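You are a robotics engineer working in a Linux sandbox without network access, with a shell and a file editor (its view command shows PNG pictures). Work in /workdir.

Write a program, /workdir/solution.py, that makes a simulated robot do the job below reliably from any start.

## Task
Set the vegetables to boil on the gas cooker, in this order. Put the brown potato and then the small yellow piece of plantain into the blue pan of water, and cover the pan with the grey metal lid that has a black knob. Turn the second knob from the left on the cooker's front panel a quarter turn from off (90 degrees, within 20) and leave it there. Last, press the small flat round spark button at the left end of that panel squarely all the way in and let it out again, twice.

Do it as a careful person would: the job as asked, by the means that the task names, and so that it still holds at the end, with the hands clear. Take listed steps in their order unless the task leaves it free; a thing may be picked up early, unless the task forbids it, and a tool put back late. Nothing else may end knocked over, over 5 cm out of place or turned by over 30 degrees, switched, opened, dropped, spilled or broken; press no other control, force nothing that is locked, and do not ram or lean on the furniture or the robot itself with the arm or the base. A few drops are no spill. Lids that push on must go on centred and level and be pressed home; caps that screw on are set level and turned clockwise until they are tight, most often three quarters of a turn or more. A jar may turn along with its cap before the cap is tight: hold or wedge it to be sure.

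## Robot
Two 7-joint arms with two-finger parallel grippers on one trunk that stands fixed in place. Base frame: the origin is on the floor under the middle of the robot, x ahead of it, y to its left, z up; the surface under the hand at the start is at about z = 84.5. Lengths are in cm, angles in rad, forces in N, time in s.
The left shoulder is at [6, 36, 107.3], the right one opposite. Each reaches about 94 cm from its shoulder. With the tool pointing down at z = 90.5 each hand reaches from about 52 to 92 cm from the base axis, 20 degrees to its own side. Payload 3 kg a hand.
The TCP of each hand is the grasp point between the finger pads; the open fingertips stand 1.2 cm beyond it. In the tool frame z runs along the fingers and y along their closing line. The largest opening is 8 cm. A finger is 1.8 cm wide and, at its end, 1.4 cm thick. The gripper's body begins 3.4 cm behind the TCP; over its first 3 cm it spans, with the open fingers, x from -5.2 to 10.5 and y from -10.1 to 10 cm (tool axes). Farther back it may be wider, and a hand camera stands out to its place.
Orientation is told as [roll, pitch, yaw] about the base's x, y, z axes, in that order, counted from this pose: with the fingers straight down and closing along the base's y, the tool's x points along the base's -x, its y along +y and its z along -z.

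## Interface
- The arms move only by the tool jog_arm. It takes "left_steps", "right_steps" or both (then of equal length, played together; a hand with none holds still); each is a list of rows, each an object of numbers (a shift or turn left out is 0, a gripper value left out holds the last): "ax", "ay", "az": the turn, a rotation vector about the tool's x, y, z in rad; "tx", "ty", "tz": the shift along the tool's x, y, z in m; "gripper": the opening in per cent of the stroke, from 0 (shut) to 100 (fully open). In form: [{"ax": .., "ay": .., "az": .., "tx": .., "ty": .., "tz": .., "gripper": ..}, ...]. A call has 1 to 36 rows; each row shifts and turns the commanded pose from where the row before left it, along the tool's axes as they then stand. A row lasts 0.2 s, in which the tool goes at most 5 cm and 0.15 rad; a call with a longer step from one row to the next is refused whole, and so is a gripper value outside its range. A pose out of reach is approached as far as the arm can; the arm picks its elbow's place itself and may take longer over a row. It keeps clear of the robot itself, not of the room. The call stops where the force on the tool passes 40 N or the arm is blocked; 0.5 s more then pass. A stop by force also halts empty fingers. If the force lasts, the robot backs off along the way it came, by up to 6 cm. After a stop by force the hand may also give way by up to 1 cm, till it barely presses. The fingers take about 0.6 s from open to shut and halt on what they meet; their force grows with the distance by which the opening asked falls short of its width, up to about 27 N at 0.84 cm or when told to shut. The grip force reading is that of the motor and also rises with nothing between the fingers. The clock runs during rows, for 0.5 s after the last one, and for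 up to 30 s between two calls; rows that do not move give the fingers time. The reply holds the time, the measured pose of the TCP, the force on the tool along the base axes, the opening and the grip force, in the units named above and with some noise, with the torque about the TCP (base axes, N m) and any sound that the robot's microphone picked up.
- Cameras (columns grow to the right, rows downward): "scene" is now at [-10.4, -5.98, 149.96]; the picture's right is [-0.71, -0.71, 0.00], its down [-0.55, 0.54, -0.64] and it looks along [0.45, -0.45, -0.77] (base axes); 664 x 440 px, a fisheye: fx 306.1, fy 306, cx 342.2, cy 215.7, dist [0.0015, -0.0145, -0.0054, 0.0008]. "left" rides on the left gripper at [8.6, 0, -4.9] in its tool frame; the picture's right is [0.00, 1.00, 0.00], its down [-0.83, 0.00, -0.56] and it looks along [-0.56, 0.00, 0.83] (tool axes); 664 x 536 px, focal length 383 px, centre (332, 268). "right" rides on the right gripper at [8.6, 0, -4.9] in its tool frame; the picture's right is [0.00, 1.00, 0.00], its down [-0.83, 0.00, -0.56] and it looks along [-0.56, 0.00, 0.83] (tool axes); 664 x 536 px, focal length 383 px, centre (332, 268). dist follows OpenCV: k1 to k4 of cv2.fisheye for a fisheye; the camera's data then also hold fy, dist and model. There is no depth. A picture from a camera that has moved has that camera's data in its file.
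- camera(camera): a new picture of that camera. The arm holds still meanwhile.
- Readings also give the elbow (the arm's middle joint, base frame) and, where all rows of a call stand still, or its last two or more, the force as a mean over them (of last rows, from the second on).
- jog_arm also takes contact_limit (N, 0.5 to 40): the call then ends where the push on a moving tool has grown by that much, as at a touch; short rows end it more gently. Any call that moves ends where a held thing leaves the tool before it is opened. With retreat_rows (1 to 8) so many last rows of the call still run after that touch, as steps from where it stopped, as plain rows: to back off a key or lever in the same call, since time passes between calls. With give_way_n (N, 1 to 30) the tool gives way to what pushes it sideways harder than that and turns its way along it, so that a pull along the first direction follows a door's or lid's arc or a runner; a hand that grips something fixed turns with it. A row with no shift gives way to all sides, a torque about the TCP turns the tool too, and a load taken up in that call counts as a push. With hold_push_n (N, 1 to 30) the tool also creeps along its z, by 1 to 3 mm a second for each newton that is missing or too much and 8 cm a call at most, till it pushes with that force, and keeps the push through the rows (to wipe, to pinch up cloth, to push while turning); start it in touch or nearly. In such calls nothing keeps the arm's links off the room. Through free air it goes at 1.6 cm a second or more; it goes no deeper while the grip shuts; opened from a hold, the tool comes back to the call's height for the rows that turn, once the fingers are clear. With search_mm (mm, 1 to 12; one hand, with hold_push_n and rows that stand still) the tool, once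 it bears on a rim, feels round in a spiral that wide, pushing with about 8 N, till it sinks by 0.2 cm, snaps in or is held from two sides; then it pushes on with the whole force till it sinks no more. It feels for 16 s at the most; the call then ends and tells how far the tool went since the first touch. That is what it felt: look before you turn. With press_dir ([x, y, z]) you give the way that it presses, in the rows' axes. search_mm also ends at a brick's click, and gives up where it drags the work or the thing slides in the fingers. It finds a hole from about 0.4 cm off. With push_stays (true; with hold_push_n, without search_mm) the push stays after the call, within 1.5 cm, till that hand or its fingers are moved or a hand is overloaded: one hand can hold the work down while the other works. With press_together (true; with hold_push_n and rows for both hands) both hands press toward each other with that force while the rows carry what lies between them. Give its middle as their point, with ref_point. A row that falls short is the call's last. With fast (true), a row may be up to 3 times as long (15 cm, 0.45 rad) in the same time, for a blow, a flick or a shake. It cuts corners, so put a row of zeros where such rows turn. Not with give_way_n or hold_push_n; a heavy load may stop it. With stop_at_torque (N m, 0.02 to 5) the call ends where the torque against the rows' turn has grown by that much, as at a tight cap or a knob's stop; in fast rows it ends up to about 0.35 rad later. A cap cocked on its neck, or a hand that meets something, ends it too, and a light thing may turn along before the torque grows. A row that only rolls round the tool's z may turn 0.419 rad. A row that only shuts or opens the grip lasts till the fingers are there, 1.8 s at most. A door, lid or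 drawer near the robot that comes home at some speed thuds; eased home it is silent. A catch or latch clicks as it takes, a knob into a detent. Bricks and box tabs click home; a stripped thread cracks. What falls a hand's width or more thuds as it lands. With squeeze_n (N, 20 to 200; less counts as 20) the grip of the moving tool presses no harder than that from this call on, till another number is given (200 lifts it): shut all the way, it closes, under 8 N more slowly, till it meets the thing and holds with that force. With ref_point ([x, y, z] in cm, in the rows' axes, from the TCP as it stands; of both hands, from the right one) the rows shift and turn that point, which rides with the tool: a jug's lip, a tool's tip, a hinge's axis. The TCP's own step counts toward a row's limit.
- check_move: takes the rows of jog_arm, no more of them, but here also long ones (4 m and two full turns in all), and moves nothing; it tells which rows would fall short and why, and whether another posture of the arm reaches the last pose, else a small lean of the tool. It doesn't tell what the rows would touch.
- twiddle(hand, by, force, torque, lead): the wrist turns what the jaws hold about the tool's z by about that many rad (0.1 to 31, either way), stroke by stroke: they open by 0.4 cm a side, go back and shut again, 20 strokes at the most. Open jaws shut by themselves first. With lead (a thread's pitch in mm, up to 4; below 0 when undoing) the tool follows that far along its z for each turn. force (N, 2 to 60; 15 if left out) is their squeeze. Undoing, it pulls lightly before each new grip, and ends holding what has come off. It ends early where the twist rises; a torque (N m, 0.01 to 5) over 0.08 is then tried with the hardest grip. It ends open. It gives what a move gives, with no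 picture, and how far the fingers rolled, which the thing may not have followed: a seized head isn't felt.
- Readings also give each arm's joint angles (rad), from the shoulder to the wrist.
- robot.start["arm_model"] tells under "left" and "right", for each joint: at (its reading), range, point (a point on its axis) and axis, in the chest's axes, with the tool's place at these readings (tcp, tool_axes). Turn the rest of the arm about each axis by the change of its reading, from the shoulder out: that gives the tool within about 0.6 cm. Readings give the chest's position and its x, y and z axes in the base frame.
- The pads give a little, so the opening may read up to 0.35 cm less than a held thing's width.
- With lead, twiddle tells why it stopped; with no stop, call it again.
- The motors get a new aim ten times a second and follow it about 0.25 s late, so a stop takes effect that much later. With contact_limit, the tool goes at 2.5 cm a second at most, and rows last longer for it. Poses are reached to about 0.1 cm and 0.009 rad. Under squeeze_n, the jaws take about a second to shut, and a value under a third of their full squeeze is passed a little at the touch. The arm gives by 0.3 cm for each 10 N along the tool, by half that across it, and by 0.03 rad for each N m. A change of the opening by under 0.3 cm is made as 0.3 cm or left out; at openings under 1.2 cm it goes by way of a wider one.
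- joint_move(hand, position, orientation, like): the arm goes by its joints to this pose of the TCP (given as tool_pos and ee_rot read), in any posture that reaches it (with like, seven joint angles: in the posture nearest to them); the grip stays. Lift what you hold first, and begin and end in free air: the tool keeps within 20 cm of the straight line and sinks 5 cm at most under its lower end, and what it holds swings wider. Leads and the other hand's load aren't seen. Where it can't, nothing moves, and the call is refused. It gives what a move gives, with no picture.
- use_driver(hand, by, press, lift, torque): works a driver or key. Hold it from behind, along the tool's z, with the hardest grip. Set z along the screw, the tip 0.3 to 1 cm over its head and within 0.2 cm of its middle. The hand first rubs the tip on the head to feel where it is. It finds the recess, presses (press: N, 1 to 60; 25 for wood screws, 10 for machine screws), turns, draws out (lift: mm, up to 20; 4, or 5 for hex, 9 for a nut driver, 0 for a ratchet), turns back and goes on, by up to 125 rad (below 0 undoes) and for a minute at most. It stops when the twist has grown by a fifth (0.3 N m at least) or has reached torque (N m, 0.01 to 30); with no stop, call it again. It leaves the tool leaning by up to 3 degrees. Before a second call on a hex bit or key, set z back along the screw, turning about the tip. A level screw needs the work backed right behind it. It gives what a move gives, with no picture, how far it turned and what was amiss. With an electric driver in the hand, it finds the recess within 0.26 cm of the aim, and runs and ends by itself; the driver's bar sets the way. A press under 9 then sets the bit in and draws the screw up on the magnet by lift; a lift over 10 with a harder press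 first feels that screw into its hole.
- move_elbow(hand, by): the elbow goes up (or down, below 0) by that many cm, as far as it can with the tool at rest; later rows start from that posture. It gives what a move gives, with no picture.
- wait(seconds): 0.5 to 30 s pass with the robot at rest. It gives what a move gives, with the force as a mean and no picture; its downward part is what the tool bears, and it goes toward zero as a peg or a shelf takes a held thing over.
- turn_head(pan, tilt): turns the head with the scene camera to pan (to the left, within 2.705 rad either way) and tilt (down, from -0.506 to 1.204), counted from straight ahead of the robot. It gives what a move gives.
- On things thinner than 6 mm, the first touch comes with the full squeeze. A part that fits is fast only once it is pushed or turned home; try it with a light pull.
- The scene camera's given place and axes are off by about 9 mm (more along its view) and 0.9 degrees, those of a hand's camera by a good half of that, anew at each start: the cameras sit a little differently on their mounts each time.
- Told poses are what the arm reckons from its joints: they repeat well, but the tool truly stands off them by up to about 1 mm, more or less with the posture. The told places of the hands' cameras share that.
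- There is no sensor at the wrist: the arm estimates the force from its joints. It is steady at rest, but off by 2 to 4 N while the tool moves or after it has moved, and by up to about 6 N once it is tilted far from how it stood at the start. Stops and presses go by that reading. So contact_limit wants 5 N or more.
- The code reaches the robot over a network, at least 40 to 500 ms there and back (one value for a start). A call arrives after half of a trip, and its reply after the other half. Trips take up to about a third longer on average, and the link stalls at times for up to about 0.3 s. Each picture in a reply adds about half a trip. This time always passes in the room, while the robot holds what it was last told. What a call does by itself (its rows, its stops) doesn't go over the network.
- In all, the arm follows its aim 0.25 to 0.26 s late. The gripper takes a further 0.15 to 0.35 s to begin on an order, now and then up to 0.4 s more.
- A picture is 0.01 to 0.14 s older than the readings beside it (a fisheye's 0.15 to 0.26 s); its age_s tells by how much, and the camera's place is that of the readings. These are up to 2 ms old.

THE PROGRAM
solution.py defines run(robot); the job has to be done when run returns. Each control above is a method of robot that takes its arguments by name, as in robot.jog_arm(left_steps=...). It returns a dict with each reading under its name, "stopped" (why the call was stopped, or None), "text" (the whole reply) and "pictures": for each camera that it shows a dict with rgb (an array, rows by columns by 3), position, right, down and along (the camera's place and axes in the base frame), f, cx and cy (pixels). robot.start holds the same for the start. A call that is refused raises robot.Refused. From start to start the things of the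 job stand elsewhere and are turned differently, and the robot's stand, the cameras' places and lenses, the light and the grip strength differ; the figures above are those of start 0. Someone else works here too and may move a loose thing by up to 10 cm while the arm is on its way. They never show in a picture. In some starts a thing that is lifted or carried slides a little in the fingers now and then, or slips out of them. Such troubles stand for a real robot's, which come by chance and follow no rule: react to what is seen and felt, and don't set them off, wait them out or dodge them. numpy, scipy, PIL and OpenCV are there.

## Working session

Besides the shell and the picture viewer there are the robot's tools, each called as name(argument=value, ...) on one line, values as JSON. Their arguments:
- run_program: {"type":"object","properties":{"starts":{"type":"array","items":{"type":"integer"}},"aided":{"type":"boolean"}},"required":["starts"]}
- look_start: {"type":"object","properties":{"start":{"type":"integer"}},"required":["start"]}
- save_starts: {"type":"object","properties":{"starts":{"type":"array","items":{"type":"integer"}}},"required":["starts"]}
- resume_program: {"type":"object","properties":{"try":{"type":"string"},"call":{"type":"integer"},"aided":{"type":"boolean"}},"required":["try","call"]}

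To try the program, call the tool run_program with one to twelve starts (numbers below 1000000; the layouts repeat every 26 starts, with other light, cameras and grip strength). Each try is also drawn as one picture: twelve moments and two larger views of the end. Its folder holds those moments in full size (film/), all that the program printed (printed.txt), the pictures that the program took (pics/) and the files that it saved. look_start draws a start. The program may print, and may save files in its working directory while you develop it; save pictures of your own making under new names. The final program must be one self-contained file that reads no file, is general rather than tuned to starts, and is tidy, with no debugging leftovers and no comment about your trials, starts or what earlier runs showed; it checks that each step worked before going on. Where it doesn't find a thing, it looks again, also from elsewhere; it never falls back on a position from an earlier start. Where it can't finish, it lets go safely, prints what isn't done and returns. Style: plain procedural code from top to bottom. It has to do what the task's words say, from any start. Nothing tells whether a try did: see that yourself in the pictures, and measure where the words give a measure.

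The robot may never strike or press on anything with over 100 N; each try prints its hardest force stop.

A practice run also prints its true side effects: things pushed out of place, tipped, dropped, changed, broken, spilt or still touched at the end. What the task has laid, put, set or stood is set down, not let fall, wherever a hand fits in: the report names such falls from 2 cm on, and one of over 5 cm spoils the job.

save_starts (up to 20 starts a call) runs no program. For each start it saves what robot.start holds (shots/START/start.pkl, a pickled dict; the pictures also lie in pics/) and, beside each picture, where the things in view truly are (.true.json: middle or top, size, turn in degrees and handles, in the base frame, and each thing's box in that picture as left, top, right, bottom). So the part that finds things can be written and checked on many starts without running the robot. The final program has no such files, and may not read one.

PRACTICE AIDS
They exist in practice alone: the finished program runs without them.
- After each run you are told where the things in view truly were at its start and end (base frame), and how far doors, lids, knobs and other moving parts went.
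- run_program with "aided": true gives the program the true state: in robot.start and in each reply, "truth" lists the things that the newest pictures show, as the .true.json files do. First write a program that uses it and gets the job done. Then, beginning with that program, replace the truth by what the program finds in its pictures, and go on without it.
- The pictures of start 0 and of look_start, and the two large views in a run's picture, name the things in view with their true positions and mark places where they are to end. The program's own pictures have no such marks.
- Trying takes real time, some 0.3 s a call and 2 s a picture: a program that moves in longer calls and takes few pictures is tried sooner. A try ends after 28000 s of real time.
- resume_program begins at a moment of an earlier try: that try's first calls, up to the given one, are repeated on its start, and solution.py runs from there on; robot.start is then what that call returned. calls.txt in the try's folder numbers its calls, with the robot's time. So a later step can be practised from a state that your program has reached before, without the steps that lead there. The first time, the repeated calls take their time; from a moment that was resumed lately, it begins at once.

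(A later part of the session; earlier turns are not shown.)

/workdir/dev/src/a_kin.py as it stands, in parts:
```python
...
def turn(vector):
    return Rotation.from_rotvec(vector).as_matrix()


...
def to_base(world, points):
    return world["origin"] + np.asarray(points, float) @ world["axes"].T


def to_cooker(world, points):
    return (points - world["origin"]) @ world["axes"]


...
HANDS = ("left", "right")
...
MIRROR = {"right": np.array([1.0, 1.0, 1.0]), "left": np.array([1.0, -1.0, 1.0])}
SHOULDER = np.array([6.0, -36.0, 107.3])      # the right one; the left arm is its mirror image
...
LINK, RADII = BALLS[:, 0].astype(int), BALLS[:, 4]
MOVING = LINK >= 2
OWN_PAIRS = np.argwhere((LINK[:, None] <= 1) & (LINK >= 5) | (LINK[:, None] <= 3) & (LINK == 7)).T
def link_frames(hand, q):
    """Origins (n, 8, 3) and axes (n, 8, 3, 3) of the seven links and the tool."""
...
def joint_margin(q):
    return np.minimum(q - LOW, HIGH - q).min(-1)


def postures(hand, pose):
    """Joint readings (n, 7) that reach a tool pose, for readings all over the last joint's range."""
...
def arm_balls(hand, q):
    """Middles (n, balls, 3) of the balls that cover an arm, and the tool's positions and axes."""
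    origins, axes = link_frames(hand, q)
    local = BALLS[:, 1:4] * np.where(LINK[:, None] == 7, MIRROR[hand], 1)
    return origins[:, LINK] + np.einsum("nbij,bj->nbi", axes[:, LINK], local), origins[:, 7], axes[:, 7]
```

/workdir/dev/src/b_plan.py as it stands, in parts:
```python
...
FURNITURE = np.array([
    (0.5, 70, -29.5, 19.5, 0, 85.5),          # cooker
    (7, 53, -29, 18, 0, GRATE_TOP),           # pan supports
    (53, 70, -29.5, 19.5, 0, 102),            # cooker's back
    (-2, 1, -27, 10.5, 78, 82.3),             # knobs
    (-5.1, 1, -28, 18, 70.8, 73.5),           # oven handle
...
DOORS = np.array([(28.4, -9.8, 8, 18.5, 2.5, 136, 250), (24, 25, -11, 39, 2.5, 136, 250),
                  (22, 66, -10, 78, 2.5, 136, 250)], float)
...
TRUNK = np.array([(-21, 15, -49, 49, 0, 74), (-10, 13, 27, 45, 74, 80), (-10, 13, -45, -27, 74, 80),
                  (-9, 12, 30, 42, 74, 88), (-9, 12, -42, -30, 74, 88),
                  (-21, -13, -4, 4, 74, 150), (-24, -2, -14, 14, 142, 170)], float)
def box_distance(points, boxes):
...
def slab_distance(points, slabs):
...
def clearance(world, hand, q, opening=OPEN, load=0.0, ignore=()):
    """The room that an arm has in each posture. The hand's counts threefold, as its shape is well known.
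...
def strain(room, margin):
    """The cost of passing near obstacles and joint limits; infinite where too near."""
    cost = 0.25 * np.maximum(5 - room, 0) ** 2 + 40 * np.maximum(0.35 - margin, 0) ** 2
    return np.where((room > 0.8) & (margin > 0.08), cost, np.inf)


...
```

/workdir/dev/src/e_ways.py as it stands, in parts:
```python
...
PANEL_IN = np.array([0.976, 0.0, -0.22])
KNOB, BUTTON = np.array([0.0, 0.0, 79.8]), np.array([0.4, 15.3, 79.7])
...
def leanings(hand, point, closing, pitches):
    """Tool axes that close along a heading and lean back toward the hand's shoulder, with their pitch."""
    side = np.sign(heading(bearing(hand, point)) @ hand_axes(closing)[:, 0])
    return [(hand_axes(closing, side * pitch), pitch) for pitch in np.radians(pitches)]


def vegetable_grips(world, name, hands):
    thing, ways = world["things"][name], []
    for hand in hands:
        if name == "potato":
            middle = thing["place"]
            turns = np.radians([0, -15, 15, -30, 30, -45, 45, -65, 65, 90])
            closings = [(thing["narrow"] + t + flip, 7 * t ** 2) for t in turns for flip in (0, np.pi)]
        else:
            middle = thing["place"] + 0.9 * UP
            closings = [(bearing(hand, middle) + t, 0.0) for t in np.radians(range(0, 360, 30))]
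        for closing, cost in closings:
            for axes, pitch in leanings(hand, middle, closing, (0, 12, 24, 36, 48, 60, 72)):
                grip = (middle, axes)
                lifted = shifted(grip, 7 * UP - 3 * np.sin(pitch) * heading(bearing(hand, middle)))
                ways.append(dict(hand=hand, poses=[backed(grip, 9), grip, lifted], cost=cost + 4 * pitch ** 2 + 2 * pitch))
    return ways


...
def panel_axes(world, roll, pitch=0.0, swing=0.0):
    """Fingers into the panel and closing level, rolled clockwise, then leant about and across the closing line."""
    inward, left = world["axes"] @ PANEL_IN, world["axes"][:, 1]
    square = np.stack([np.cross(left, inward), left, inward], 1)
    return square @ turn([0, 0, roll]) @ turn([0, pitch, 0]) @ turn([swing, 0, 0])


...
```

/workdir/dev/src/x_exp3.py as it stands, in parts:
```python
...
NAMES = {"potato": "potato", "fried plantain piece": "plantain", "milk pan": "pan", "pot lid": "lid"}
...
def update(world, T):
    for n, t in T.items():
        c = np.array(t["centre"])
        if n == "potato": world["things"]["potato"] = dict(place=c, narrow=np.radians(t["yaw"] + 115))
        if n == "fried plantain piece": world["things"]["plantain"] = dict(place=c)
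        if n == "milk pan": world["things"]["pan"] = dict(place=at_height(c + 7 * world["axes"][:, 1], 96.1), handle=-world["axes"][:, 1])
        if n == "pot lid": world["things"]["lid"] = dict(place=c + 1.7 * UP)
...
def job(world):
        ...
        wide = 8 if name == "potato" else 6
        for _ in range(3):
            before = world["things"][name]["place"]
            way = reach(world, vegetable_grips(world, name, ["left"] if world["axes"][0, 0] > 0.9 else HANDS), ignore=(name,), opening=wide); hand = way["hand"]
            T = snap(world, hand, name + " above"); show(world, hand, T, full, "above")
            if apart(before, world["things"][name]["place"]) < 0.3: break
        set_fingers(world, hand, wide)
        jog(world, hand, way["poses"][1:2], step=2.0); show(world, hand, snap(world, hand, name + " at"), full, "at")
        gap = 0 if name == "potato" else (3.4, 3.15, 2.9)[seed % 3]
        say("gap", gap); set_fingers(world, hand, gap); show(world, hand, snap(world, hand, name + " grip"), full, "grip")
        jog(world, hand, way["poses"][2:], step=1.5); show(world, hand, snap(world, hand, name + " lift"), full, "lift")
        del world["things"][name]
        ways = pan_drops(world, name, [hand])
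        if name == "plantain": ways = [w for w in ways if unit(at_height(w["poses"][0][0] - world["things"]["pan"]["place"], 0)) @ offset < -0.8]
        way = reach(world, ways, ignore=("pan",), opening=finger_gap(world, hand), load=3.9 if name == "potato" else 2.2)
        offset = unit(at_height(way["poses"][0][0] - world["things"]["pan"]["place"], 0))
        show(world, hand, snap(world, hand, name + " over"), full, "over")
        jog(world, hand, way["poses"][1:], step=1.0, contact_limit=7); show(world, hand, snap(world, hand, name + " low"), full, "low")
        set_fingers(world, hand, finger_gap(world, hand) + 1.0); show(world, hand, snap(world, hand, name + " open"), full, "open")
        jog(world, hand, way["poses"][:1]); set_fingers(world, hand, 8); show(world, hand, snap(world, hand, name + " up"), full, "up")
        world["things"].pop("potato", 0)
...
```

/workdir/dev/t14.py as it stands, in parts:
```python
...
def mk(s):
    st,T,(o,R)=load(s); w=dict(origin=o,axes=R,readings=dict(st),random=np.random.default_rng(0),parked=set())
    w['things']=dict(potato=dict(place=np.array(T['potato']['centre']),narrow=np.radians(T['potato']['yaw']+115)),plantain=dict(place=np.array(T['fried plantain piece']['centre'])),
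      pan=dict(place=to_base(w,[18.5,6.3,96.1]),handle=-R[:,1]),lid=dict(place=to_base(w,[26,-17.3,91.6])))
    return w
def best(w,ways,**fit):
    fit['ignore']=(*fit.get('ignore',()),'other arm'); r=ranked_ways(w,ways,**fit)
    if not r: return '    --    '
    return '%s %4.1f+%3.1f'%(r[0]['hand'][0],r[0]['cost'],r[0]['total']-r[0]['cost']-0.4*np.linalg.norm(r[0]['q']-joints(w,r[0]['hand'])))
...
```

run_program(starts=[24,6,7], aided=true)

```text
start 24: the program crashed; ended at 56 s after 40 calls; force stops 0; side effects: plantain piece is still touched; picture: runs/008_start24/film.png
truly, at the start (base frame, cm): potato middle [60.6, 31.4, 91.2], turned -29.0 degrees; milk pan middle [72.0, -14.4, 91.9], turned -90.0 degrees; fried plantain piece middle [79.2, 25.9, 89.9], turned -28.0 degrees; pot lid middle [79.5, -31.0, 89.9], turned -90.0 degrees; front left ring knob middle [53.5, -13.7, 79.8], turned to 0.0 degrees (shut 0.0, open 150.0); spark button middle [54.3, 1.6, 79.6], slid to -0.0 (shut 0.0, open 0.3); burner cap middle [72.0, -31.0, 86.3], turned -90.0 degrees; pan support middle [83.5, -31.0, 86.1], turned -90.0 degrees; pan support middle [83.5, -7.4, 86.1], turned -90.0 degrees; front right ring knob middle [53.5, -21.7, 79.8], turned to 0.0 degrees (shut 0.0, open 150.0); back right ring knob middle [53.5, -29.7, 79.8], turned to 0.0 degrees (shut 0.0, open 150.0); oven knob middle [53.5, -38.2, 79.8], turned to 0.0 degrees (shut 0.0, open 190.0); burner cap middle [95.0, -31.0, 86.3], turned -90.0 degrees
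truly, at the end (base frame, cm): potato middle [72.2, -5.6, 90.5], turned -55.0 degrees; milk pan middle [72.0, -14.4, 91.9], turned -90.0 degrees; fried plantain piece middle [79.2, 25.9, 97.0], turned -28.0 degrees; pot lid middle [79.5, -31.0, 89.9], turned -90.0 degrees; front left ring knob middle [53.5, -13.7, 79.8], turned to 0.0 degrees (shut 0.0, open 150.0); dish soap tub middle [106.2, 25.5, 91.8], turned -128.0 degrees; pan support middle [83.5, -7.4, 86.1], turned -90.0 degrees; burner cap middle [95.0, -7.4, 86.3], turned -90.0 degrees; back left ring knob middle [53.5, -5.7, 79.8], turned to 0.0 degrees (shut 0.0, open 150.0)
truly, parts that move: front left ring knob turns from 0 (shut) to 150 (open) degrees: 0 at the start, 0 to 0 on the way, 0 at the end; spark button slides from 0 (shut) to 3 (open) mm: -0 at the start, -0 to -0 on the way, -0 at the end; front right ring knob turns from 0 (shut) to 150 (open) degrees: 0 at the start, 0 to 0 on the way, 0 at the end; back right ring knob turns from 0 (shut) to 150 (open) degrees: 0 at the start, 0 to 0 on the way, 0 at the end; oven knob turns from 0 (shut) to 190 (open) degrees: 0 at the start, 0 to 0 on the way, 0 at the end; back left ring knob turns from 0 (shut) to 150 (open) degrees: 0 at the start, 0 to 0 on the way, 0 at the end; oven door turns from 0 (shut) to 88 (open) degrees: -0 at the start, -0 to -0 on the way, -0 at the end
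Traceback (most recent call last):
  File "solution.py", line 593, in run
    try: job(world)
         ~~~^^^^^^^
  File "solution.py", line 615, in job
    offset = unit(at_height(way["poses"][0][0] - world["things"]["pan"]["place"], 0))
                            ~~~^^^^^^^^^
TypeError: 'NoneType' object is not subscriptable

start 6: the program crashed; ended at 55 s after 38 calls; force stops 0; side effects: plantain piece is still touched; picture: runs/008_start6/film.png
truly, at the start (base frame, cm): potato middle [60.1, 30.1, 91.2], turned -32.0 degrees; milk pan middle [72.0, -14.4, 91.9], turned -90.0 degrees; fried plantain piece middle [63.7, 20.8, 89.9], turned 45.0 degrees; pot lid middle [79.5, -31.0, 89.9], turned -90.0 degrees; front left ring knob middle [53.5, -13.7, 79.8], turned to 0.0 degrees (shut 0.0, open 150.0); spark button middle [54.3, 1.6, 79.6], slid to -0.0 (shut 0.0, open 0.3); burner cap middle [72.0, -31.0, 86.3], turned -90.0 degrees
truly, at the end (base frame, cm): milk pan middle [72.0, -14.4, 91.9], turned -90.0 degrees; fried plantain piece middle [63.7, 20.8, 97.0], turned 45.0 degrees; pot lid middle [79.5, -31.0, 89.9], turned -90.0 degrees; front left ring knob middle [53.5, -13.7, 79.8], turned to 0.0 degrees (shut 0.0, open 150.0); back left ring knob middle [53.5, -5.7, 79.8], turned to 0.0 degrees (shut 0.0, open 150.0); pan support middle [83.5, -7.4, 86.1], turned -90.0 degrees; burner cap middle [95.0, -7.4, 86.3], turned -90.0 degrees
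truly, parts that move: front left ring knob turns from 0 (shut) to 150 (open) degrees: 0 at the start, 0 to 0 on the way, 0 at the end; spark button slides from 0 (shut) to 3 (open) mm: -0 at the start, -0 to -0 on the way, -0 at the end; back left ring knob turns from 0 (shut) to 150 (open) degrees: 0 at the start, 0 to 0 on the way, 0 at the end; oven knob turns from 0 (shut) to 190 (open) degrees: 0 at the start, 0 to 0 on the way, 0 at the end; front right ring knob turns from 0 (shut) to 150 (open) degrees: 0 at the start, 0 to 0 on the way, 0 at the end; back right ring knob turns from 0 (shut) to 150 (open) degrees: 0 at the start, 0 to 0 on the way, 0 at the end; oven door turns from 0 (shut) to 88 (open) degrees: -0 at the start, -0 to -0 on the way, -0 at the end
Traceback (most recent call last):
  File "solution.py", line 593, in run
    try: job(world)
         ~~~^^^^^^^
  File "solution.py", line 615, in job
    offset = unit(at_height(way["poses"][0][0] - world["things"]["pan"]["place"], 0))
                            ~~~^^^^^^^^^
TypeError: 'NoneType' object is not subscriptable

start 7: the program crashed; ended at 57 s after 37 calls; force stops 0; side effects: plantain piece is still touched; picture: runs/008_start7/film.png
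truly, at the start (base frame, cm): potato middle [57.2, 23.0, 91.2], turned -125.0 degrees; milk pan middle [72.0, -9.4, 91.9], turned -90.0 degrees; fried plantain piece middle [65.0, 31.8, 89.9], turned -109.0 degrees; pot lid middle [79.5, -26.0, 89.9], turned -90.0 degrees; front left ring knob middle [53.5, -8.7, 79.8], turned to 0.0 degrees (shut 0.0, open 150.0); spark button middle [54.3, 6.6, 79.6], slid to -0.0 (shut 0.0, open 0.3); burner cap middle [72.0, -26.0, 86.3], turned -90.0 degrees; pan support middle [83.5, -26.0, 86.1], turned -90.0 degrees; back right ring knob middle [53.5, -24.7, 79.8], turned to 0.0 degrees (shut 0.0, open 150.0); front right ring knob middle [53.5, -16.7, 79.8], turned to 0.0 degrees (shut 0.0, open 150.0); oven knob middle [53.5, -33.2, 79.8], turned to 0.0 degrees (shut 0.0, open 190.0)
truly, at the end (base frame, cm): potato middle [73.1, -1.6, 90.5], turned -113.0 degrees; milk pan middle [72.0, -9.4, 91.9], turned -90.0 degrees; fried plantain piece middle [64.9, 31.8, 96.8], turned -109.0 degrees; pot lid middle [79.5, -26.0, 89.9], turned -90.0 degrees; front left ring knob middle [53.5, -8.7, 79.8], turned to 0.0 degrees (shut 0.0, open 150.0); burner cap middle [72.0, -2.4, 86.3], turned -90.0 degrees; back left ring knob middle [53.5, -0.7, 79.8], turned to 0.0 degrees (shut 0.0, open 150.0); pan support middle [83.5, -2.4, 86.1], turned -90.0 degrees; dish sponge middle [106.2, 30.5, 93.8]; dish soap tub middle [106.2, 30.5, 91.8], turned -128.0 degrees
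truly, parts that move: front left ring knob turns from 0 (shut) to 150 (open) degrees: 0 at the start, 0 to 0 on the way, 0 at the end; spark button slides from 0 (shut) to 3 (open) mm: -0 at the start, -0 to -0 on the way, -0 at the end; back right ring knob turns from 0 (shut) to 150 (open) degrees: 0 at the start, 0 to 0 on the way, 0 at the end; front right ring knob turns from 0 (shut) to 150 (open) degrees: 0 at the start, 0 to 0 on the way, 0 at the end; oven knob turns from 0 (shut) to 190 (open) degrees: 0 at the start, 0 to 0 on the way, 0 at the end; back left ring knob turns from 0 (shut) to 150 (open) degrees: 0 at the start, 0 to 0 on the way, 0 at the end; oven door turns from 0 (shut) to 88 (open) degrees: -0 at the start, -0 to -0 on the way, -0 at the end
Traceback (most recent call last):
  File "solution.py", line 593, in run
    try: job(world)
         ~~~^^^^^^^
  File "solution.py", line 615, in job
    offset = unit(at_height(way["poses"][0][0] - world["things"]["pan"]["place"], 0))
                            ~~~^^^^^^^^^
TypeError: 'NoneType' object is not subscriptable
```

```bash
cd /workdir; for s in 24 6 7; do cut -c1-260 runs/008_start$s/log.txt | sed 's/array//g'; done
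```

```text
park left True [-1.234 -0.499  0.03   2.599  0.014  1.302 -0.812]
park right True [-1.93  -0.899 -0.056  2.698 -0.042  1.403 -0.761]
above t 25.0 tcp [  7.12  45.14 100.19] w 8.0 gf 0.1 F [-0.5, -0.1, -0.9] T [-0.01, 0.23, -0.12] None | (([ 7.1, 45.1, 91.2]), 0, [88.5, 93.9], None)
at t 28.5 tcp [ 7.14 45.17 91.23] w 8.0 gf 0.0 F [0.7, -0.3, -0.9] T [0.18, 0.13, -0.24] None | (([ 7.1, 45.1, 91.2]), 0, [88.5, 93.9], None)
gap 0
grip t 30.6 tcp [ 7.16 45.13 91.25] w 5.54 gf 39.9 F [0.7, -0.4, -1.0] T [0.18, 0.14, -0.23] None | (([ 7. , 45.4, 91.2]), 1, [88.4, 94.0], None)
lift t 32.4 tcp [ 7.08 45.14 98.16] w 5.54 gf 40.0 F [-0.1, 0.5, -2.7] T [0.13, 0.17, -0.26] None | (([ 7. , 45.4, 98.1]), 2, [95.3, 100.9], None)
over t 35.5 tcp [ 16.67   7.19 103.1 ] w 5.54 gf 40.3 F [-0.5, 1.2, -1.4] T [0.01, 0.04, -0.07] None | (([ 16.7,   7.5, 103. ]), 2, [100.2, 105.8], None)
low t 40.5 tcp [16.74  7.37 92.75] w 5.54 gf 40.4 F [0.5, -2.2, -1.8] T [0.31, 0.19, -0.1] None | (([16.7,  7.7, 92.8]), 2, [90.0, 95.6], None)
open t 41.9 tcp [16.75  7.37 92.8 ] w 6.54 gf 0.0 F [0.6, -2.2, -0.6] T [0.33, 0.21, -0.08] None | (([18.1,  7.2, 90.7]), 5, [87.6, 93.7], None)
up t 44.9 tcp [ 16.76   7.3  103.08] w 8.0 gf 0.0 F [1.4, -0.3, -1.8] T [0.2, 0.17, -0.11] None | (([18.7,  8.1, 90.5]), 27, [86.1, 94.8], None)
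above t 48.7 tcp [25.84 39.42 99.85] w 8.0 gf 0.0 F [1.1, -0.2, -0.9] T [-0.01, 0.32, -0.27] None | (([25.7, 39.6, 89.9]), 0, [88.5, 91.3], None)
at t 52.6 tcp [25.69 39.54 90.89] w 6.0 gf 0.0 F [1.2, -1.0, -1.5] T [0.33, 0.27, -0.17] None | (([25.7, 39.6, 89.9]), 0, [88.5, 91.3], None)
gap 3.4
grip t 54.1 tcp [25.68 39.58 90.82] w 3.48 gf 3.7 F [1.5, -1.1, -1.9] T [0.29, 0.26, -0.13] None | (([25.7, 39.5, 89.9]), 0, [88.5, 91.3], None)
lift t 56.0 tcp [25.74 39.62 97.86] w 3.48 gf 3.3 F [1.7, 0.7, -0.4] T [0.01, 0.35, -0.26] None | (([25.7, 39.6, 97. ]), 1, [95.5, 98.4], None)
park left True [-1.234 -0.497  0.028  2.599  0.016  1.302 -0.819]
park right True [-1.939 -0.899 -0.051  2.698 -0.033  1.403 -0.763]
above t 23.9 tcp [  6.62  43.75 100.18] w 8.0 gf 0.0 F [-0.6, 1.3, -0.3] T [-0.19, -0.02, 0.02] None | (([ 6.6, 43.8, 91.2]), 0, [88.5, 93.9], None)
at t 26.7 tcp [ 6.59 43.87 91.17] w 8.0 gf 0.2 F [0.6, 0.1, 0.1] T [-0.01, 0.07, 0.05] None | (([ 6.6, 43.8, 91.2]), 0, [88.5, 93.9], None)
gap 0
grip t 28.8 tcp [ 6.6  43.9  91.21] w 5.54 gf 32.6 F [1.5, 0.9, 0.5] T [-0.07, 0.11, 0.05] None | (([ 6.6, 44.2, 91.2]), 3, [88.3, 94.1], None)
lift t 30.7 tcp [ 6.57 43.77 98.16] w 5.54 gf 31.4 F [0.0, -0.2, -1.8] T [0.05, 0.01, -0.12] None | (([ 6.6, 44. , 98.2]), 3, [95.3, 101.1], None)
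over t 34.5 tcp [ 16.9    7.43 103.29] w 5.54 gf 31.9 F [0.5, 0.3, -1.4] T [-0.17, -0.07, 0.03] None | (([ 17. ,   7.7, 103.3]), 3, [100.4, 106.2], None)
low t 40.4 tcp [16.75  7.25 92.96] w 5.54 gf 31.9 F [1.0, 0.0, -0.6] T [0.08, 0.17, 0.1] None | (([16.9,  7.5, 92.9]), 3, [90.1, 95.8], None)
open t 42.1 tcp [16.76  7.27 92.96] w 6.53 gf 0.1 F [1.3, 0.3, 0.7] T [0.08, 0.17, 0.1] None | (([17.6,  6.8, 90.7]), 0, [88.0, 93.4], None)
up t 45.0 tcp [ 16.66   7.33 103.06] w 8.0 gf 0.0 F [-0.6, -0.5, -0.3] T [0.05, 0.03, 0.08] None | (([17.6,  6.8, 90.7]), 0, [88.0, 93.4], None)
above t 47.9 tcp [10.1  34.45 99.84] w 8.0 gf 0.0 F [0.9, -0.3, 0.3] T [0.04, -0.04, 0.01] None | (([10.2, 34.5, 89.9]), 0, [88.5, 91.3], None)
at t 51.3 tcp [10.2  34.54 90.77] w 6.0 gf 0.0 F [1.3, -0.3, 1.0] T [-0.02, 0.15, 0.05] None | (([10.2, 34.5, 89.9]), 0, [88.5, 91.3], None)
gap 3.15
grip t 52.8 tcp [10.2  34.55 90.76] w 3.39 gf 6.2 F [1.7, -0.1, 1.3] T [-0.04, 0.18, 0.06] None | (([10.2, 34.5, 89.9]), 0, [88.5, 91.3], None)
lift t 54.7 tcp [10.25 34.52 97.87] w 3.39 gf 6.0 F [0.4, 0.3, -1.8] T [-0.04, 0.01, -0.05] None | (([10.2, 34.5, 97. ]), 0, [95.6, 98.4], None)
park left True [-1.567 -0.503 -0.03   2.602 -0.014  1.295 -0.789]
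park right True [-0.579 -0.899 -0.016  2.7   -0.023  0.799 -0.78 ]
above t 28.5 tcp [  3.73  31.66 100.21] w 8.01 gf 0.0 F [2.3, 2.0, 0.2] T [-0.05, 0.23, 0.1] None | (([ 3.7, 31.7, 91.2]), 0, [88.5, 93.9], None)
at t 31.1 tcp [ 3.63 31.71 91.16] w 8.01 gf 0.0 F [0.6, 0.2, 0.1] T [0.07, 0.04, 0.19] None | (([ 3.7, 31.7, 91.2]), 0, [88.5, 93.9], None)
gap 0
grip t 33.1 tcp [ 3.63 31.69 91.17] w 5.53 gf 43.6 F [1.3, 0.1, 0.3] T [0.12, 0.11, 0.08] None | (([ 3.9, 31.7, 91.2]), 2, [88.4, 94.0], None)
lift t 35.0 tcp [ 3.67 31.73 98.25] w 5.51 gf 43.8 F [1.0, 1.8, -1.3] T [-0.16, 0.14, -0.03] None | (([ 3.9, 31.7, 98.3]), 1, [95.5, 101.1], None)
over t 37.7 tcp [ 18.49   8.22 103.05] w 5.51 gf 44.0 F [0.7, 1.2, 0.0] T [-0.09, 0.02, 0.11] None | (([ 18.8,   8.3, 103.1]), 1, [100.3, 105.8], None)
low t 42.6 tcp [18.51  8.29 92.97] w 5.51 gf 43.5 F [1.4, 1.0, -1.7] T [0.03, 0.1, 0.21] None | (([18.8,  8.4, 93. ]), 1, [90.2, 95.8], None)
open t 43.9 tcp [18.53  8.3  92.93] w 6.51 gf 0.0 F [1.5, 1.0, 0.2] T [0.09, 0.12, 0.21] None | (([19. ,  7. , 90.6]), 14, [87.1, 94.2], None)
up t 46.7 tcp [ 18.45   8.32 103.15] w 8.01 gf 0.0 F [0.4, -0.2, -1.5] T [0.06, 0.15, 0.01] None | (([19.6,  7.1, 90.5]), 27, [86.1, 94.8], None)
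above t 49.9 tcp [11.47 40.5  99.79] w 8.01 gf 0.0 F [0.2, 1.3, -0.5] T [-0.19, 0.13, 0.1] None | (([11.5, 40.5, 89.9]), 0, [88.5, 91.3], None)
at t 53.0 tcp [11.47 40.44 90.77] w 6.0 gf 0.1 F [0.7, 1.0, 0.0] T [-0.06, -0.12, 0.18] None | (([11.5, 40.5, 89.9]), 0, [88.5, 91.3], None)
gap 2.9
grip t 55.0 tcp [11.48 40.46 90.82] w 3.15 gf 11.1 F [0.3, 0.4, 0.7] T [-0.03, 0.02, 0.19] None | (([11.5, 40.5, 89.9]), 0, [88.5, 91.3], None)
lift t 56.9 tcp [11.46 40.45 97.75] w 3.15 gf 10.5 F [0.8, 1.0, -0.5] T [-0.02, 0.38, 0.16] None | (([11.4, 40.5, 96.8]), 1, [95.4, 98.3], None)
```

```bash
cd /workdir/dev/src && python - <<'E'
s=open('x_exp3.py').read()
s=s.replace('''        c = np.array(t["centre"])
''','''        c = np.array(t["centre"])
        if NAMES.get(n) in world.get("gone", ()): continue
''').replace('''        del world["things"][name]
''','''        del world["things"][name]; world.setdefault("gone", []).append(name)
''').replace("(3.4, 3.15, 2.9)[seed % 3]","3.3").replace('thing["place"] + 0.9','thing["place"] + 1.1')
open('x_exp3.py','w').write(s)
E
sed -i 's/thing\["place"\] + 0.9 \* UP/thing["place"] + 1.1 * UP/' e_ways.py
cat a_kin.py b_plan.py c_move.py e_ways.py x_exp3.py > /workdir/solution.py
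```

```text
(no output)
```

run_program(starts=[24], aided=true)

```text
start 24: the program ran to its end; ended at 172 s after 129 calls; force stops 3, the hardest at 45 N; side effects: none; picture: runs/009_start24/film.png
truly, at the start (base frame, cm): potato middle [60.6, 31.4, 91.2], turned -29.0 degrees; milk pan middle [72.0, -14.4, 91.9], turned -90.0 degrees; fried plantain piece middle [79.2, 25.9, 89.9], turned -28.0 degrees; pot lid middle [79.5, -31.0, 89.9], turned -90.0 degrees; front left ring knob middle [53.5, -13.7, 79.8], turned to 0.0 degrees (shut 0.0, open 150.0); spark button middle [54.3, 1.6, 79.6], slid to -0.0 (shut 0.0, open 0.3); burner cap middle [72.0, -31.0, 86.3], turned -90.0 degrees; pan support middle [83.5, -31.0, 86.1], turned -90.0 degrees; pan support middle [83.5, -7.4, 86.1], turned -90.0 degrees; front right ring knob middle [53.5, -21.7, 79.8], turned to 0.0 degrees (shut 0.0, open 150.0); back right ring knob middle [53.5, -29.7, 79.8], turned to 0.0 degrees (shut 0.0, open 150.0); oven knob middle [53.5, -38.2, 79.8], turned to 0.0 degrees (shut 0.0, open 190.0); burner cap middle [95.0, -31.0, 86.3], turned -90.0 degrees
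truly, at the end (base frame, cm): potato middle [72.1, -5.9, 90.5], turned -60.0 degrees; milk pan middle [72.0, -14.4, 91.9], turned -90.0 degrees; fried plantain piece middle [74.4, -11.1, 90.1], turned -48.0 degrees; pot lid middle [71.9, -7.3, 98.4], turned -90.0 degrees; front left ring knob middle [53.5, -13.7, 79.8], turned to 90.3 degrees (shut 0.0, open 150.0)
truly, parts that move: front left ring knob turns from 0 (shut) to 150 (open) degrees: 0 at the start, 0 to 90.3 on the way, 90.3 at the end; spark button slides from 0 (shut) to 3 (open) mm: -0 at the start, -0 to 3 on the way, -0 at the end; front right ring knob turns from 0 (shut) to 150 (open) degrees: 0 at the start, 0 to 0 on the way, 0 at the end; back right ring knob turns from 0 (shut) to 150 (open) degrees: 0 at the start, 0 to 0 on the way, 0 at the end; oven knob turns from 0 (shut) to 190 (open) degrees: 0 at the start, 0 to 0 on the way, 0 at the end; back left ring knob turns from 0 (shut) to 150 (open) degrees: 0 at the start, 0 to 0 on the way, 0 at the end; oven door turns from 0 (shut) to 88 (open) degrees: -0 at the start, -0 to -0 on the way, -0 at the end
```

```bash
cd /workdir; tail -n +12 runs/009_start24/log.txt | cut -c1-330 | sed 's/array//g'
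```

```text
above t 49.5 tcp [25.68 39.52 99.93] w 8.0 gf 0.0 F [0.1, -1.5, -1.6] T [0.26, 0.17, -0.21] None | (([25.7, 39.6, 89.9]), 0, [88.5, 91.3], None)
at t 52.7 tcp [25.71 39.59 90.99] w 6.0 gf 0.0 F [1.1, -1.5, -1.9] T [0.37, 0.27, 0.0] None | (([25.7, 39.6, 89.9]), 0, [88.5, 91.3], None)
gap 3.3
grip t 54.0 tcp [25.72 39.63 91.01] w 3.42 gf 4.9 F [1.4, -1.4, -2.4] T [0.36, 0.22, -0.07] None | (([25.7, 39.6, 89.9]), 0, [88.5, 91.3], None)
lift t 56.0 tcp [25.67 39.52 98.07] w 3.42 gf 5.2 F [1.8, 0.1, -0.6] T [0.02, 0.28, -0.3] None | (([25.7, 39.5, 97. ]), 0, [95.5, 98.4], None)
over t 59.0 tcp [ 19.97   3.78 102.99] w 3.42 gf 5.4 F [0.0, 0.4, -1.2] T [0.12, 0.23, -0.05] None | (([ 20.1,   3.5, 102. ]), 16, [100.0, 103.9], None)
low t 63.6 tcp [20.06  3.62 93.89] w 3.42 gf 4.9 F [0.2, -1.1, -0.8] T [0.32, 0.11, -0.16] None | (([20.2,  3.3, 92.8]), 16, [90.9, 94.8], None)
open t 65.1 tcp [20.06  3.62 93.91] w 4.42 gf 0.1 F [0.1, -1.0, -0.7] T [0.33, 0.12, -0.17] None | (([20.9,  2.6, 90.1]), 45, [87.6, 92.6], None)
up t 68.9 tcp [ 20.01   3.66 103.13] w 8.0 gf 0.0 F [0.7, 0.0, -1.1] T [0.03, 0.28, -0.26] None | (([20.9,  2.6, 90.1]), 45, [87.6, 92.6], None)
above t 86.5 tcp [ 25.96 -17.34 100.84] w 8.0 gf 0.1 F [-1.3, 0.4, 0.1] T [0.03, -0.16, 0.0] None | (([ 26. , -17.3,  89.9]), 0, [87.6, 92.2], None)
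grip t 91.6 tcp [ 26.   -17.23  91.94] w 3.22 gf 40.4 F [0.3, -0.1, 0.3] T [0.13, 0.06, -0.04] None | (([ 26. , -17.3,  89.9]), 0, [87.6, 92.2], None)
free t 93.7 tcp [ 28.92 -19.86  93.08] w 3.22 gf 40.1 F [-2.2, 0.3, -0.6] T [0.11, -0.29, -0.03] None | (([ 28.9, -19.9,  91. ]), 0, [88.7, 93.4], None)
high t 95.8 tcp [ 28.99 -19.78 104.16] w 3.22 gf 40.2 F [-1.1, -0.6, -0.6] T [0.08, -0.05, -0.09] None | (([ 29. , -19.8, 102.1]), 0, [99.8, 104.4], None)
over t 99.6 tcp [ 18.52   6.23 104.05] w 3.22 gf 40.3 F [-1.6, 0.6, 0.3] T [0.06, -0.2, -0.05] None | (([ 18.5,   6.2, 102. ]), 0, [99.7, 104.4], None)
low t 103.1 tcp [ 18.45   6.4  100.42] w 3.22 gf 40.0 F [-1.5, 0.6, 0.6] T [0.01, -0.13, -0.02] stopped in row 12 (right hand): the force on the tool changed by as much as was asked; the commanded pose now lies on the row's line, as far along as the tool got | (([18.4,  6.4, 98.4]), 0, [96.1, 100.7], None)
on t 106.4 tcp [ 18.26   6.28 107.33] w 7.96 gf 0.1 F [-0.2, 0.4, 0.8] T [0.09, -0.06, 0.02] stopped in row 4 (right hand): the arm was blocked (hand on something outside); the commanded pose is now the measured one | (([18.4,  6.4, 98.4]), 0, [96.1, 100.7], None)
before t 116.4 tcp [-7.370e+00  4.000e-02  8.141e+01] w 7.96 gf 0.0 F [0.8, -1.7, 2.4] T [0.15, 0.19, 0.18] None | (([ 0. ,  0. , 79.8]), None, None, 0.0)
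grip t 122.6 tcp [-1.5  0.  80.1] w 0.9 gf 39.7 F [0.3, 0.6, 0.8] T [0.24, -0.13, 0.19] None | (([ 0. ,  0. , 79.8]), None, None, 0.0)
turn t 124.7 tcp [-1.500e+00  1.000e-02  8.011e+01] w 0.9 gf 40.4 F [-3.3, 1.2, 2.6] T [0.2, 0.18, 0.17] None | (([ 0. ,  0. , 79.8]), None, None, 29.5)
turn t 126.8 tcp [-1.500e+00  1.000e-02  8.011e+01] w 0.9 gf 39.7 F [-1.4, 0.5, 3.0] T [0.25, 0.22, 0.54] None | (([ 0. ,  0. , 79.8]), None, None, 60.4)
turn t 128.9 tcp [-1.500e+00  1.000e-02  8.012e+01] w 0.9 gf 40.2 F [-1.5, 2.4, 0.7] T [0.28, -0.08, 0.53] None | (([ 0. ,  0. , 79.8]), None, None, 89.9)
after t 133.3 tcp [-7.280e+00  8.000e-02  8.137e+01] w 7.96 gf 0.1 F [0.4, -0.9, 0.8] T [0.19, 0.08, 0.16] None | (([ 0. ,  0. , 79.8]), None, None, 90.3)
before t 137.2 tcp [-6.6  15.28 81.29] w 7.96 gf 0.0 F [-0.6, -2.5, 0.7] T [0.25, 0.09, 0.28] None | (([ 0.8, 15.3, 79.6]), None, None, -0.0)
near t 141.3 tcp [-1.35 15.22 80.12] w 0.0 gf 31.6 F [1.0, -0.2, 1.7] T [0.14, 0.19, 0.07] None | (([ 0.8, 15.3, 79.6]), None, None, -0.0)
press 0.0 t 143.5 tcp [-0.78 15.32 79.98] w 0.0 gf 30.8 F [0.7, -1.0, 1.7] T [0.16, 0.24, 0.13] None | (([ 0.8, 15.3, 79.6]), None, None, -0.0)
press 0.2 t 145.8 tcp [-0.63 15.34 79.94] w 0.0 gf 31.1 F [-1.6, -1.7, 1.4] T [0.11, 0.27, 0.17] None | (([ 1. , 15.3, 79.6]), None, None, 0.13)
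press 0.4 t 148.0 tcp [-0.48 15.34 79.91] w 0.0 gf 31.2 F [-4.3, -1.3, 3.7] T [0.12, 0.25, 0.15] None | (([ 1.1, 15.3, 79.6]), None, None, 0.3)
press 0.6 t 150.2 tcp [-0.47 15.34 79.9 ] w 0.0 gf 31.1 F [-11.7, -3.5, 6.5] T [0.1, 0.17, 0.14] None | (([ 1.1, 15.3, 79.6]), None, None, 0.3)
press 0.8 t 152.4 tcp [-0.47 15.34 79.89] w 0.0 gf 30.8 F [-21.4, -4.5, 11.5] T [0.11, 0.16, 0.04] None | (([ 1.1, 15.3, 79.6]), None, None, 0.3)
press 1.0 t 154.4 tcp [-0.52 15.31 79.93] w 0.02 gf 1.0 F [-2.5, -0.8, 0.1] T [0.17, 0.17, 0.08] stopped (right hand): the force on the tool passed its limit at 40 N (the readings are from after the stop); the commanded pose is now the measured one | (([ 1.1, 15.3, 79.6]), None, None, 0.26)
press -0.6 t 156.7 tcp [-1.28 15.23 80.  ] w 0.0 gf 0.0 F [1.4, -0.2, 0.8] T [0.19, 0.06, -0.02] None | (([ 0.8, 15.3, 79.6]), None, None, -0.0)
limit t 159.3 tcp [-0.57 15.36 79.98] w 0.0 gf 0.2 F [-1.8, -0.8, 1.9] T [0.11, 0.12, -0.11] stopped in row 9 (right hand): the force on the tool passed its limit at 40 N (the readings are from after the stop); the commanded pose is now the measured one | (([ 1. , 15.3, 79.6]), None, None, 0.2)
time: 159.3
left_tool_pos: [11.52, 68.11, 104.45]
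left_ee_rot: [-0.187, 0.178, 0.583]
left_contact_force: [-0.5, 0.8, -1.2]
left_torque: [0.14, 0.18, -0.01]
left_gripper_width: 8.0
left_grip_force: 0.1
left_joint angles: [-1.354, -0.503, -0.042, 2.602, -0.019, 1.299, -0.784]
left_elbow: [3.9, 28.32, 138.99]
right_tool_pos: [52.93, 1.66, 79.98]
right_ee_rot: [-0.009, 1.352, 3.129]
right_contact_force: [-1.8, -0.8, 1.9]
right_torque: [0.11, 0.12, -0.11]
right_gripper_width: 0.0
right_grip_force: 0.2
right_joint angles: [-1.541, -0.874, 2.428, 2.115, -1.941, 0.757, -0.049]
right_elbow: [10.61, -7.59, 122.77]
right joints allow a turn about the tool's z of: [2.269, -3.665]
chest position: [-0.0, 0.01, 107.29]
chest axes: [[1.0, 0.0, 0.0], [0.0, 1.0, 0.0], [0.0, 0.0, 1.0]]
head pan, tilt: [0.08, 0.401]
heard: click
hardest press of base, trunk or arm so far: 31 N
stops so far: 4, the hardest at 45 N
stopped in row 9 (right hand): the force on the tool passed its limit at 40 N (the readings are from after the stop); the commanded pose is now the measured one
```

```bash
cd /workdir/dev; cat > t15.py <<'E'
from t14 import *
for s in (0,1,10,19):
    w=mk(s); inward=w['axes']@PANEL_IN; left=w['axes'][:,1]; up=np.cross(inward,left)
    print('start',s,'shoulder',to_cooker(w,SHOULDER).round(),'left',to_cooker(w,SHOULDER*MIRROR['left']).round(),' rows: hand raised by; cols: hand to the left by -50..50; entry: number of 12 rolls feasible right/left')
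    for a in range(50,-21,-10):
        row=[]
        for b in range(-50,51,10):
            rv=np.radians(a)*left-np.radians(b)*up; Rr=turn(rv); n=[]
            for h in ('right','left'):
                k=0
                for roll in np.radians(range(0,360,30)):
                    A=Rr@panel_axes(w,roll); q=postures(h,(to_base(w,KNOB)-1.8*inward,A))
                    k+=len(q)>0 and np.isfinite(strain(clearance(w,h,q,opening=None,ignore=('other arm',)),joint_margin(q))).any()
                n.append(k)
            row.append('%2d/%-2d'%tuple(n))
        print('%3d'%a,' '.join(row).replace(' 0/',' ./').replace('/0 ','/. '))
E
python t15.py
```

```text
start 0 shoulder [-24. -13. 107.] left [-75.  38. 107.]  rows: hand raised by; cols: hand to the left by -50..50; entry: number of 12 rolls feasible right/left
 50  ./.   ./.   ./.   ./1   ./1   ./2   1/1   1/1   ./.   ./.   ./. 
 40  ./.   ./.   ./.   ./.   ./6   ./11  7/7   3/4   1/1   ./.   ./. 
 30  ./.   ./.   ./.   ./.   ./12 12/12 12/12  4/6   1/1   ./.   ./. 
 20  ./.   ./.   ./.   ./.   ./.  12/12 12/12  6/6   1/1   ./.   ./. 
 10  ./.   ./.   ./.   ./.   ./.   ./.   ./12  9/.   3/.   ./.   ./. 
  0  ./.   ./.   ./.   ./.   ./.   ./.  11/12  7/7   3/.   ./.   ./. 
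-10  ./.   ./.   ./.   ./.   ./.   ./.   ./.   2/2   1/1   1/1   ./. 
-20  ./.   ./.   ./.   ./.   ./.   ./.   ./.   ./.   ./.   ./.   ./. 
start 1 shoulder [-39.   7. 107.] left [-90.  58. 107.]  rows: hand raised by; cols: hand to the left by -50..50; entry: number of 12 rolls feasible right/left
 50  ./.   ./.   ./.   1/.   1/.   2/.   1/.   1/.   ./.   ./.   ./. 
 40  ./.   ./.   1/.   4/.   7/.  12/.   7/.   4/.   1/.   ./.   ./. 
 30  ./.   ./.   1/.   5/.  12/.  11/.   ./.   6/.   1/.   ./.   ./. 
 20  ./.   ./.   1/.   6/.  12/.   ./.   ./.   ./.   1/.   ./.   ./. 
 10  ./.   ./.   3/.   9/.  12/.  12/.  12/.   9/.   3/.   ./.   ./. 
  0  ./.   ./.   3/.   7/.  12/.  12/.  12/.   7/.   3/.   ./.   ./. 
-10  ./.   1/.   1/.   2/.   7/.   ./.   ./.   ./.   1/.   1/.   ./. 
-20  ./.   ./.   ./.   1/.   ./.   ./.   ./.   ./.   ./.   ./.   ./. 
start 10 shoulder [-24. -18. 107.] left [-75.  33. 107.]  rows: hand raised by; cols: hand to the left by -50..50; entry: number of 12 rolls feasible right/left
 50  ./.   ./.   ./.   ./1   1/1   2/2   2/1   1/1   ./.   ./.   ./. 
 40  ./.   ./.   ./1   ./4   6/7  12/12  7/7   4/4   1/1   ./.   ./. 
 30  ./.   ./.   ./1   ./4  12/12 12/12 12/12  4/6   1/1   ./.   ./. 
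 20  ./.   ./.   ./.   ./.  12/12 12/12 12/12  6/6   1/1   ./.   ./. 
 10  ./.   ./.   ./.   ./.   ./.  11/12 12/12  9/.   3/.   ./.   ./. 
  0  ./.   ./.   ./.   ./.   ./.  11/12 12/12  6/.   3/3   ./.   ./. 
-10  ./.   ./.   ./.   ./.   ./.   ./6   7/7   2/2   1/1   1/1   ./. 
-20  ./.   ./.   ./.   ./.   ./.   ./.   ./.   1/1   ./.   ./.   ./. 
start 19 shoulder [-29. -13. 107.] left [-80.  38. 107.]  rows: hand raised by; cols: hand to the left by -50..50; entry: number of 12 rolls feasible right/left
 50  ./.   ./.   ./.   1/.   1/.   2/2   1/1   1/1   ./.   ./.   ./. 
 40  ./.   ./.   1/.   ./.   ./6  12/11  7/7   4/4   1/1   ./.   ./. 
 30  ./.   ./.   ./.   ./.   ./11 12/12 12/12  6/6   1/1   ./.   ./. 
 20  ./.   ./.   ./.   ./.   ./12 12/12 12/12  6/6   1/2   ./.   ./. 
 10  ./.   ./.   ./.   ./.   ./.  12/12 12/12  9/9   3/3   ./.   ./. 
  0  ./.   ./.   ./.   ./.   ./.   ./.  12/12  7/7   3/3   ./.   ./. 
-10  ./.   ./.   ./.   ./.   ./.   ./.   7/7   2/2   1/1   1/1   ./. 
-20  ./.   ./.   ./.   ./.   ./.   ./.   ./.   1/1   ./.   ./.   ./. 
```

```bash
cd /workdir/dev; cat > t16.py <<'E'
from t14 import *
np.set_printoptions(precision=2,suppress=True,linewidth=200)
def parts(w,h,q):
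    B=arm_balls(h,q)[0]; P=B[:,MOVING]; r=RADII[MOVING]; L=to_cooker(w,P); f,s=OWN_PAIRS
    own=np.linalg.norm(B[:,f]-B[:,s],axis=-1)-RADII[f]-RADII[s]
    return np.stack([(box_distance(L,FURNITURE)-r)[:,LINK[MOVING]<7].min(1),(slab_distance(L,DOORS)-r).min(1),(box_distance(P,TRUNK)-r).min(1),own.min(1)],1)
for s in (0,1,19):
    w=mk(s); inward=w['axes']@PANEL_IN
    for h in HANDS:
      for pitch in (0,-20):
        for d in (1.5,4,7.5):
            best=None
            for roll in np.radians([0,180]):
                A=turn(-np.radians(pitch)*w['axes'][:,1])@panel_axes(w,roll); q=postures(h,(to_base(w,KNOB)-1.5*inward-(d-1.5)*A[:,2],A))
                if len(q):
                    p=parts(w,h,q); sc=np.minimum(p.min(1),joint_margin(q)*15); i=sc.argmax()
                    if best is None or sc[i]>best[0]: best=(sc[i],p[i],q[i],joint_margin(q[i]),to_cooker(w,link_frames(h,q[i])[0][0,3]))
            if best: print(s,h,pitch,d,'furn,door,trunk,own',best[1],'q',best[2],'m %.2f'%best[3],'elbow',best[4].round())
E
python t16.py
```

```text
0 left 0 1.5 furn,door,trunk,own [12.8  29.14 -1.08 29.48] q [ 0.79  1.3   0.78  1.35 -2.74  1.03 -0.93] m 0.12 elbow [-43.  32. 110.]
0 left 0 4 furn,door,trunk,own [15.29 28.03 -0.62 29.41] q [ 0.8   1.21  0.74  1.48 -2.7   1.08 -0.87] m 0.16 elbow [-43.  32. 113.]
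0 left 0 7.5 furn,door,trunk,own [18.78 34.68 -0.63 29.51] q [ 1.57  0.95 -0.21  1.55 -2.22  0.77 -3.53] m 0.12 elbow [-52.  18. 119.]
0 left -20 1.5 furn,door,trunk,own [12.17 30.01  1.64 28.78] q [ 1.23  1.09  0.06  1.22 -1.85  0.45 -1.05] m 0.64 elbow [-46.  24. 115.]
0 left -20 4 furn,door,trunk,own [14.65 26.94  2.08 29.22] q [ 1.07  1.02  0.32  1.36 -2.02  0.59 -1.05] m 0.70 elbow [-46.  27. 117.]
0 left -20 7.5 furn,door,trunk,own [18.14 24.01  1.51 28.14] q [ 0.69  1.12  0.85  1.56 -2.28  0.9   1.96] m 0.12 elbow [-44.  35. 116.]
0 right 0 1.5 furn,door,trunk,own [12.82 50.63 -1.08  1.3 ] q [-0.87 -1.61  2.51  2.65 -2.77 -0.25 -0.99] m 0.09 elbow [-55.  -5.  99.]
0 right 0 4 furn,door,trunk,own [15.31 50.6  -0.9   1.65] q [ 2.34  1.56 -0.64  2.66 -2.76 -0.32 -0.99] m 0.10 elbow [-55.  -7. 101.]
0 right 0 7.5 furn,door,trunk,own [17.78 48.1  -0.61  1.34] q [-0.6  -1.56  2.41  2.71 -2.5  -0.48  1.85] m 0.10 elbow [-56. -13. 101.]
0 right -20 1.5 furn,door,trunk,own [12.16 33.96  1.58  1.25] q [-1.3  -0.94  2.06  2.95 -2.34  0.27 -2.2 ] m 0.09 elbow [-44.   7. 123.]
0 right -20 4 furn,door,trunk,own [14.65 36.39  2.03  0.94] q [-1.09 -1.04  2.03  2.96 -2.39  0.09 -2.03] m 0.08 elbow [-49.   3. 120.]
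0 right -20 7.5 furn,door,trunk,own [18.14 44.05  0.22  1.21] q [-0.91 -1.07  2.52  2.91  2.78 -0.12 -3.47] m 0.08 elbow [-54.  -4. 117.]
1 right 0 1.5 furn,door,trunk,own [12.82 44.02  2.79  4.25] q [-2.45  0.82  0.8   2.84  2.41  1.12 -0.64] m 0.19 elbow [-35. -20. 125.]
1 right 0 4 furn,door,trunk,own [15.31 45.56  1.95  2.1 ] q [ 0.61 -0.79 -2.34  2.9   2.35  1.12 -0.64] m 0.13 elbow [-38. -20. 125.]
1 right 0 7.5 furn,door,trunk,own [17.98 48.1  -0.47 -0.66] q [ 0.21 -0.98 -2.28  2.95  2.18  0.85 -0.81] m 0.09 elbow [-49. -21. 120.]
19 left 0 1.5 furn,door,trunk,own [12.79 33.95  0.21 29.57] q [ 0.89  1.41  0.73  1.03 -2.7   0.86 -0.99] m 0.16 elbow [-48.  30. 106.]
19 left 0 4 furn,door,trunk,own [15.29 32.58 -1.06 29.54] q [-2.34 -1.36 -2.34  1.22 -2.75  0.97 -0.99] m 0.11 elbow [-48.  32. 108.]
19 left 0 7.5 furn,door,trunk,own [18.76 31.01 -0.73 29.44] q [ 0.77  1.26  0.79  1.42 -2.73  1.06 -0.93] m 0.14 elbow [-48.  33. 112.]
19 left -20 1.5 furn,door,trunk,own [12.16 32.98  4.11 28.88] q [ 1.06  1.3   0.36  0.92 -1.86  0.52  1.79] m 0.29 elbow [-49.  27. 108.]
19 left -20 4 furn,door,trunk,own [14.66 31.95  3.84 28.9 ] q [ 1.13  1.16  0.21  1.09 -1.82  0.48 -1.22] m 0.57 elbow [-50.  26. 112.]
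19 left -20 7.5 furn,door,trunk,own [18.13 28.88  4.28 27.95] q [-2.46 -1.29 -2.19  1.35 -2.32  0.87  1.79] m 0.29 elbow [-47.  35. 112.]
19 right 0 1.5 furn,door,trunk,own [12.83 23.9   0.18  1.77] q [-2.03 -0.63  2.52  2.96 -1.99  1.12  0.46] m 0.08 elbow [-32.  12. 129.]
19 right 0 4 furn,door,trunk,own [15.31 44.62 -1.08  1.19] q [ 1.95  1.18 -0.91  2.95 -1.7   0.35  0.63] m 0.09 elbow [-55.   6. 115.]
19 right 0 7.5 furn,door,trunk,own [18.76 50.2  -0.73  1.19] q [-0.83 -1.58  2.48  2.69 -2.74 -0.27 -1.05] m 0.12 elbow [-60.  -6. 101.]
19 right -20 1.5 furn,door,trunk,own [12.16 34.87  4.05  2.87] q [-1.47 -1.07  2.12  2.85 -2.67  0.31  1.27] m 0.19 elbow [-47.  12. 119.]
19 right -20 4 furn,door,trunk,own [14.65 35.45  3.77  1.84] q [-1.37 -0.98  2.02  2.91 -2.56  0.28  1.09] m 0.12 elbow [-48.   9. 122.]
19 right -20 7.5 furn,door,trunk,own [18.14 36.59  3.9   0.77] q [-1.13 -1.03  1.97  2.95 -2.57  0.11  1.21] m 0.08 elbow [-53.   4. 121.]
```

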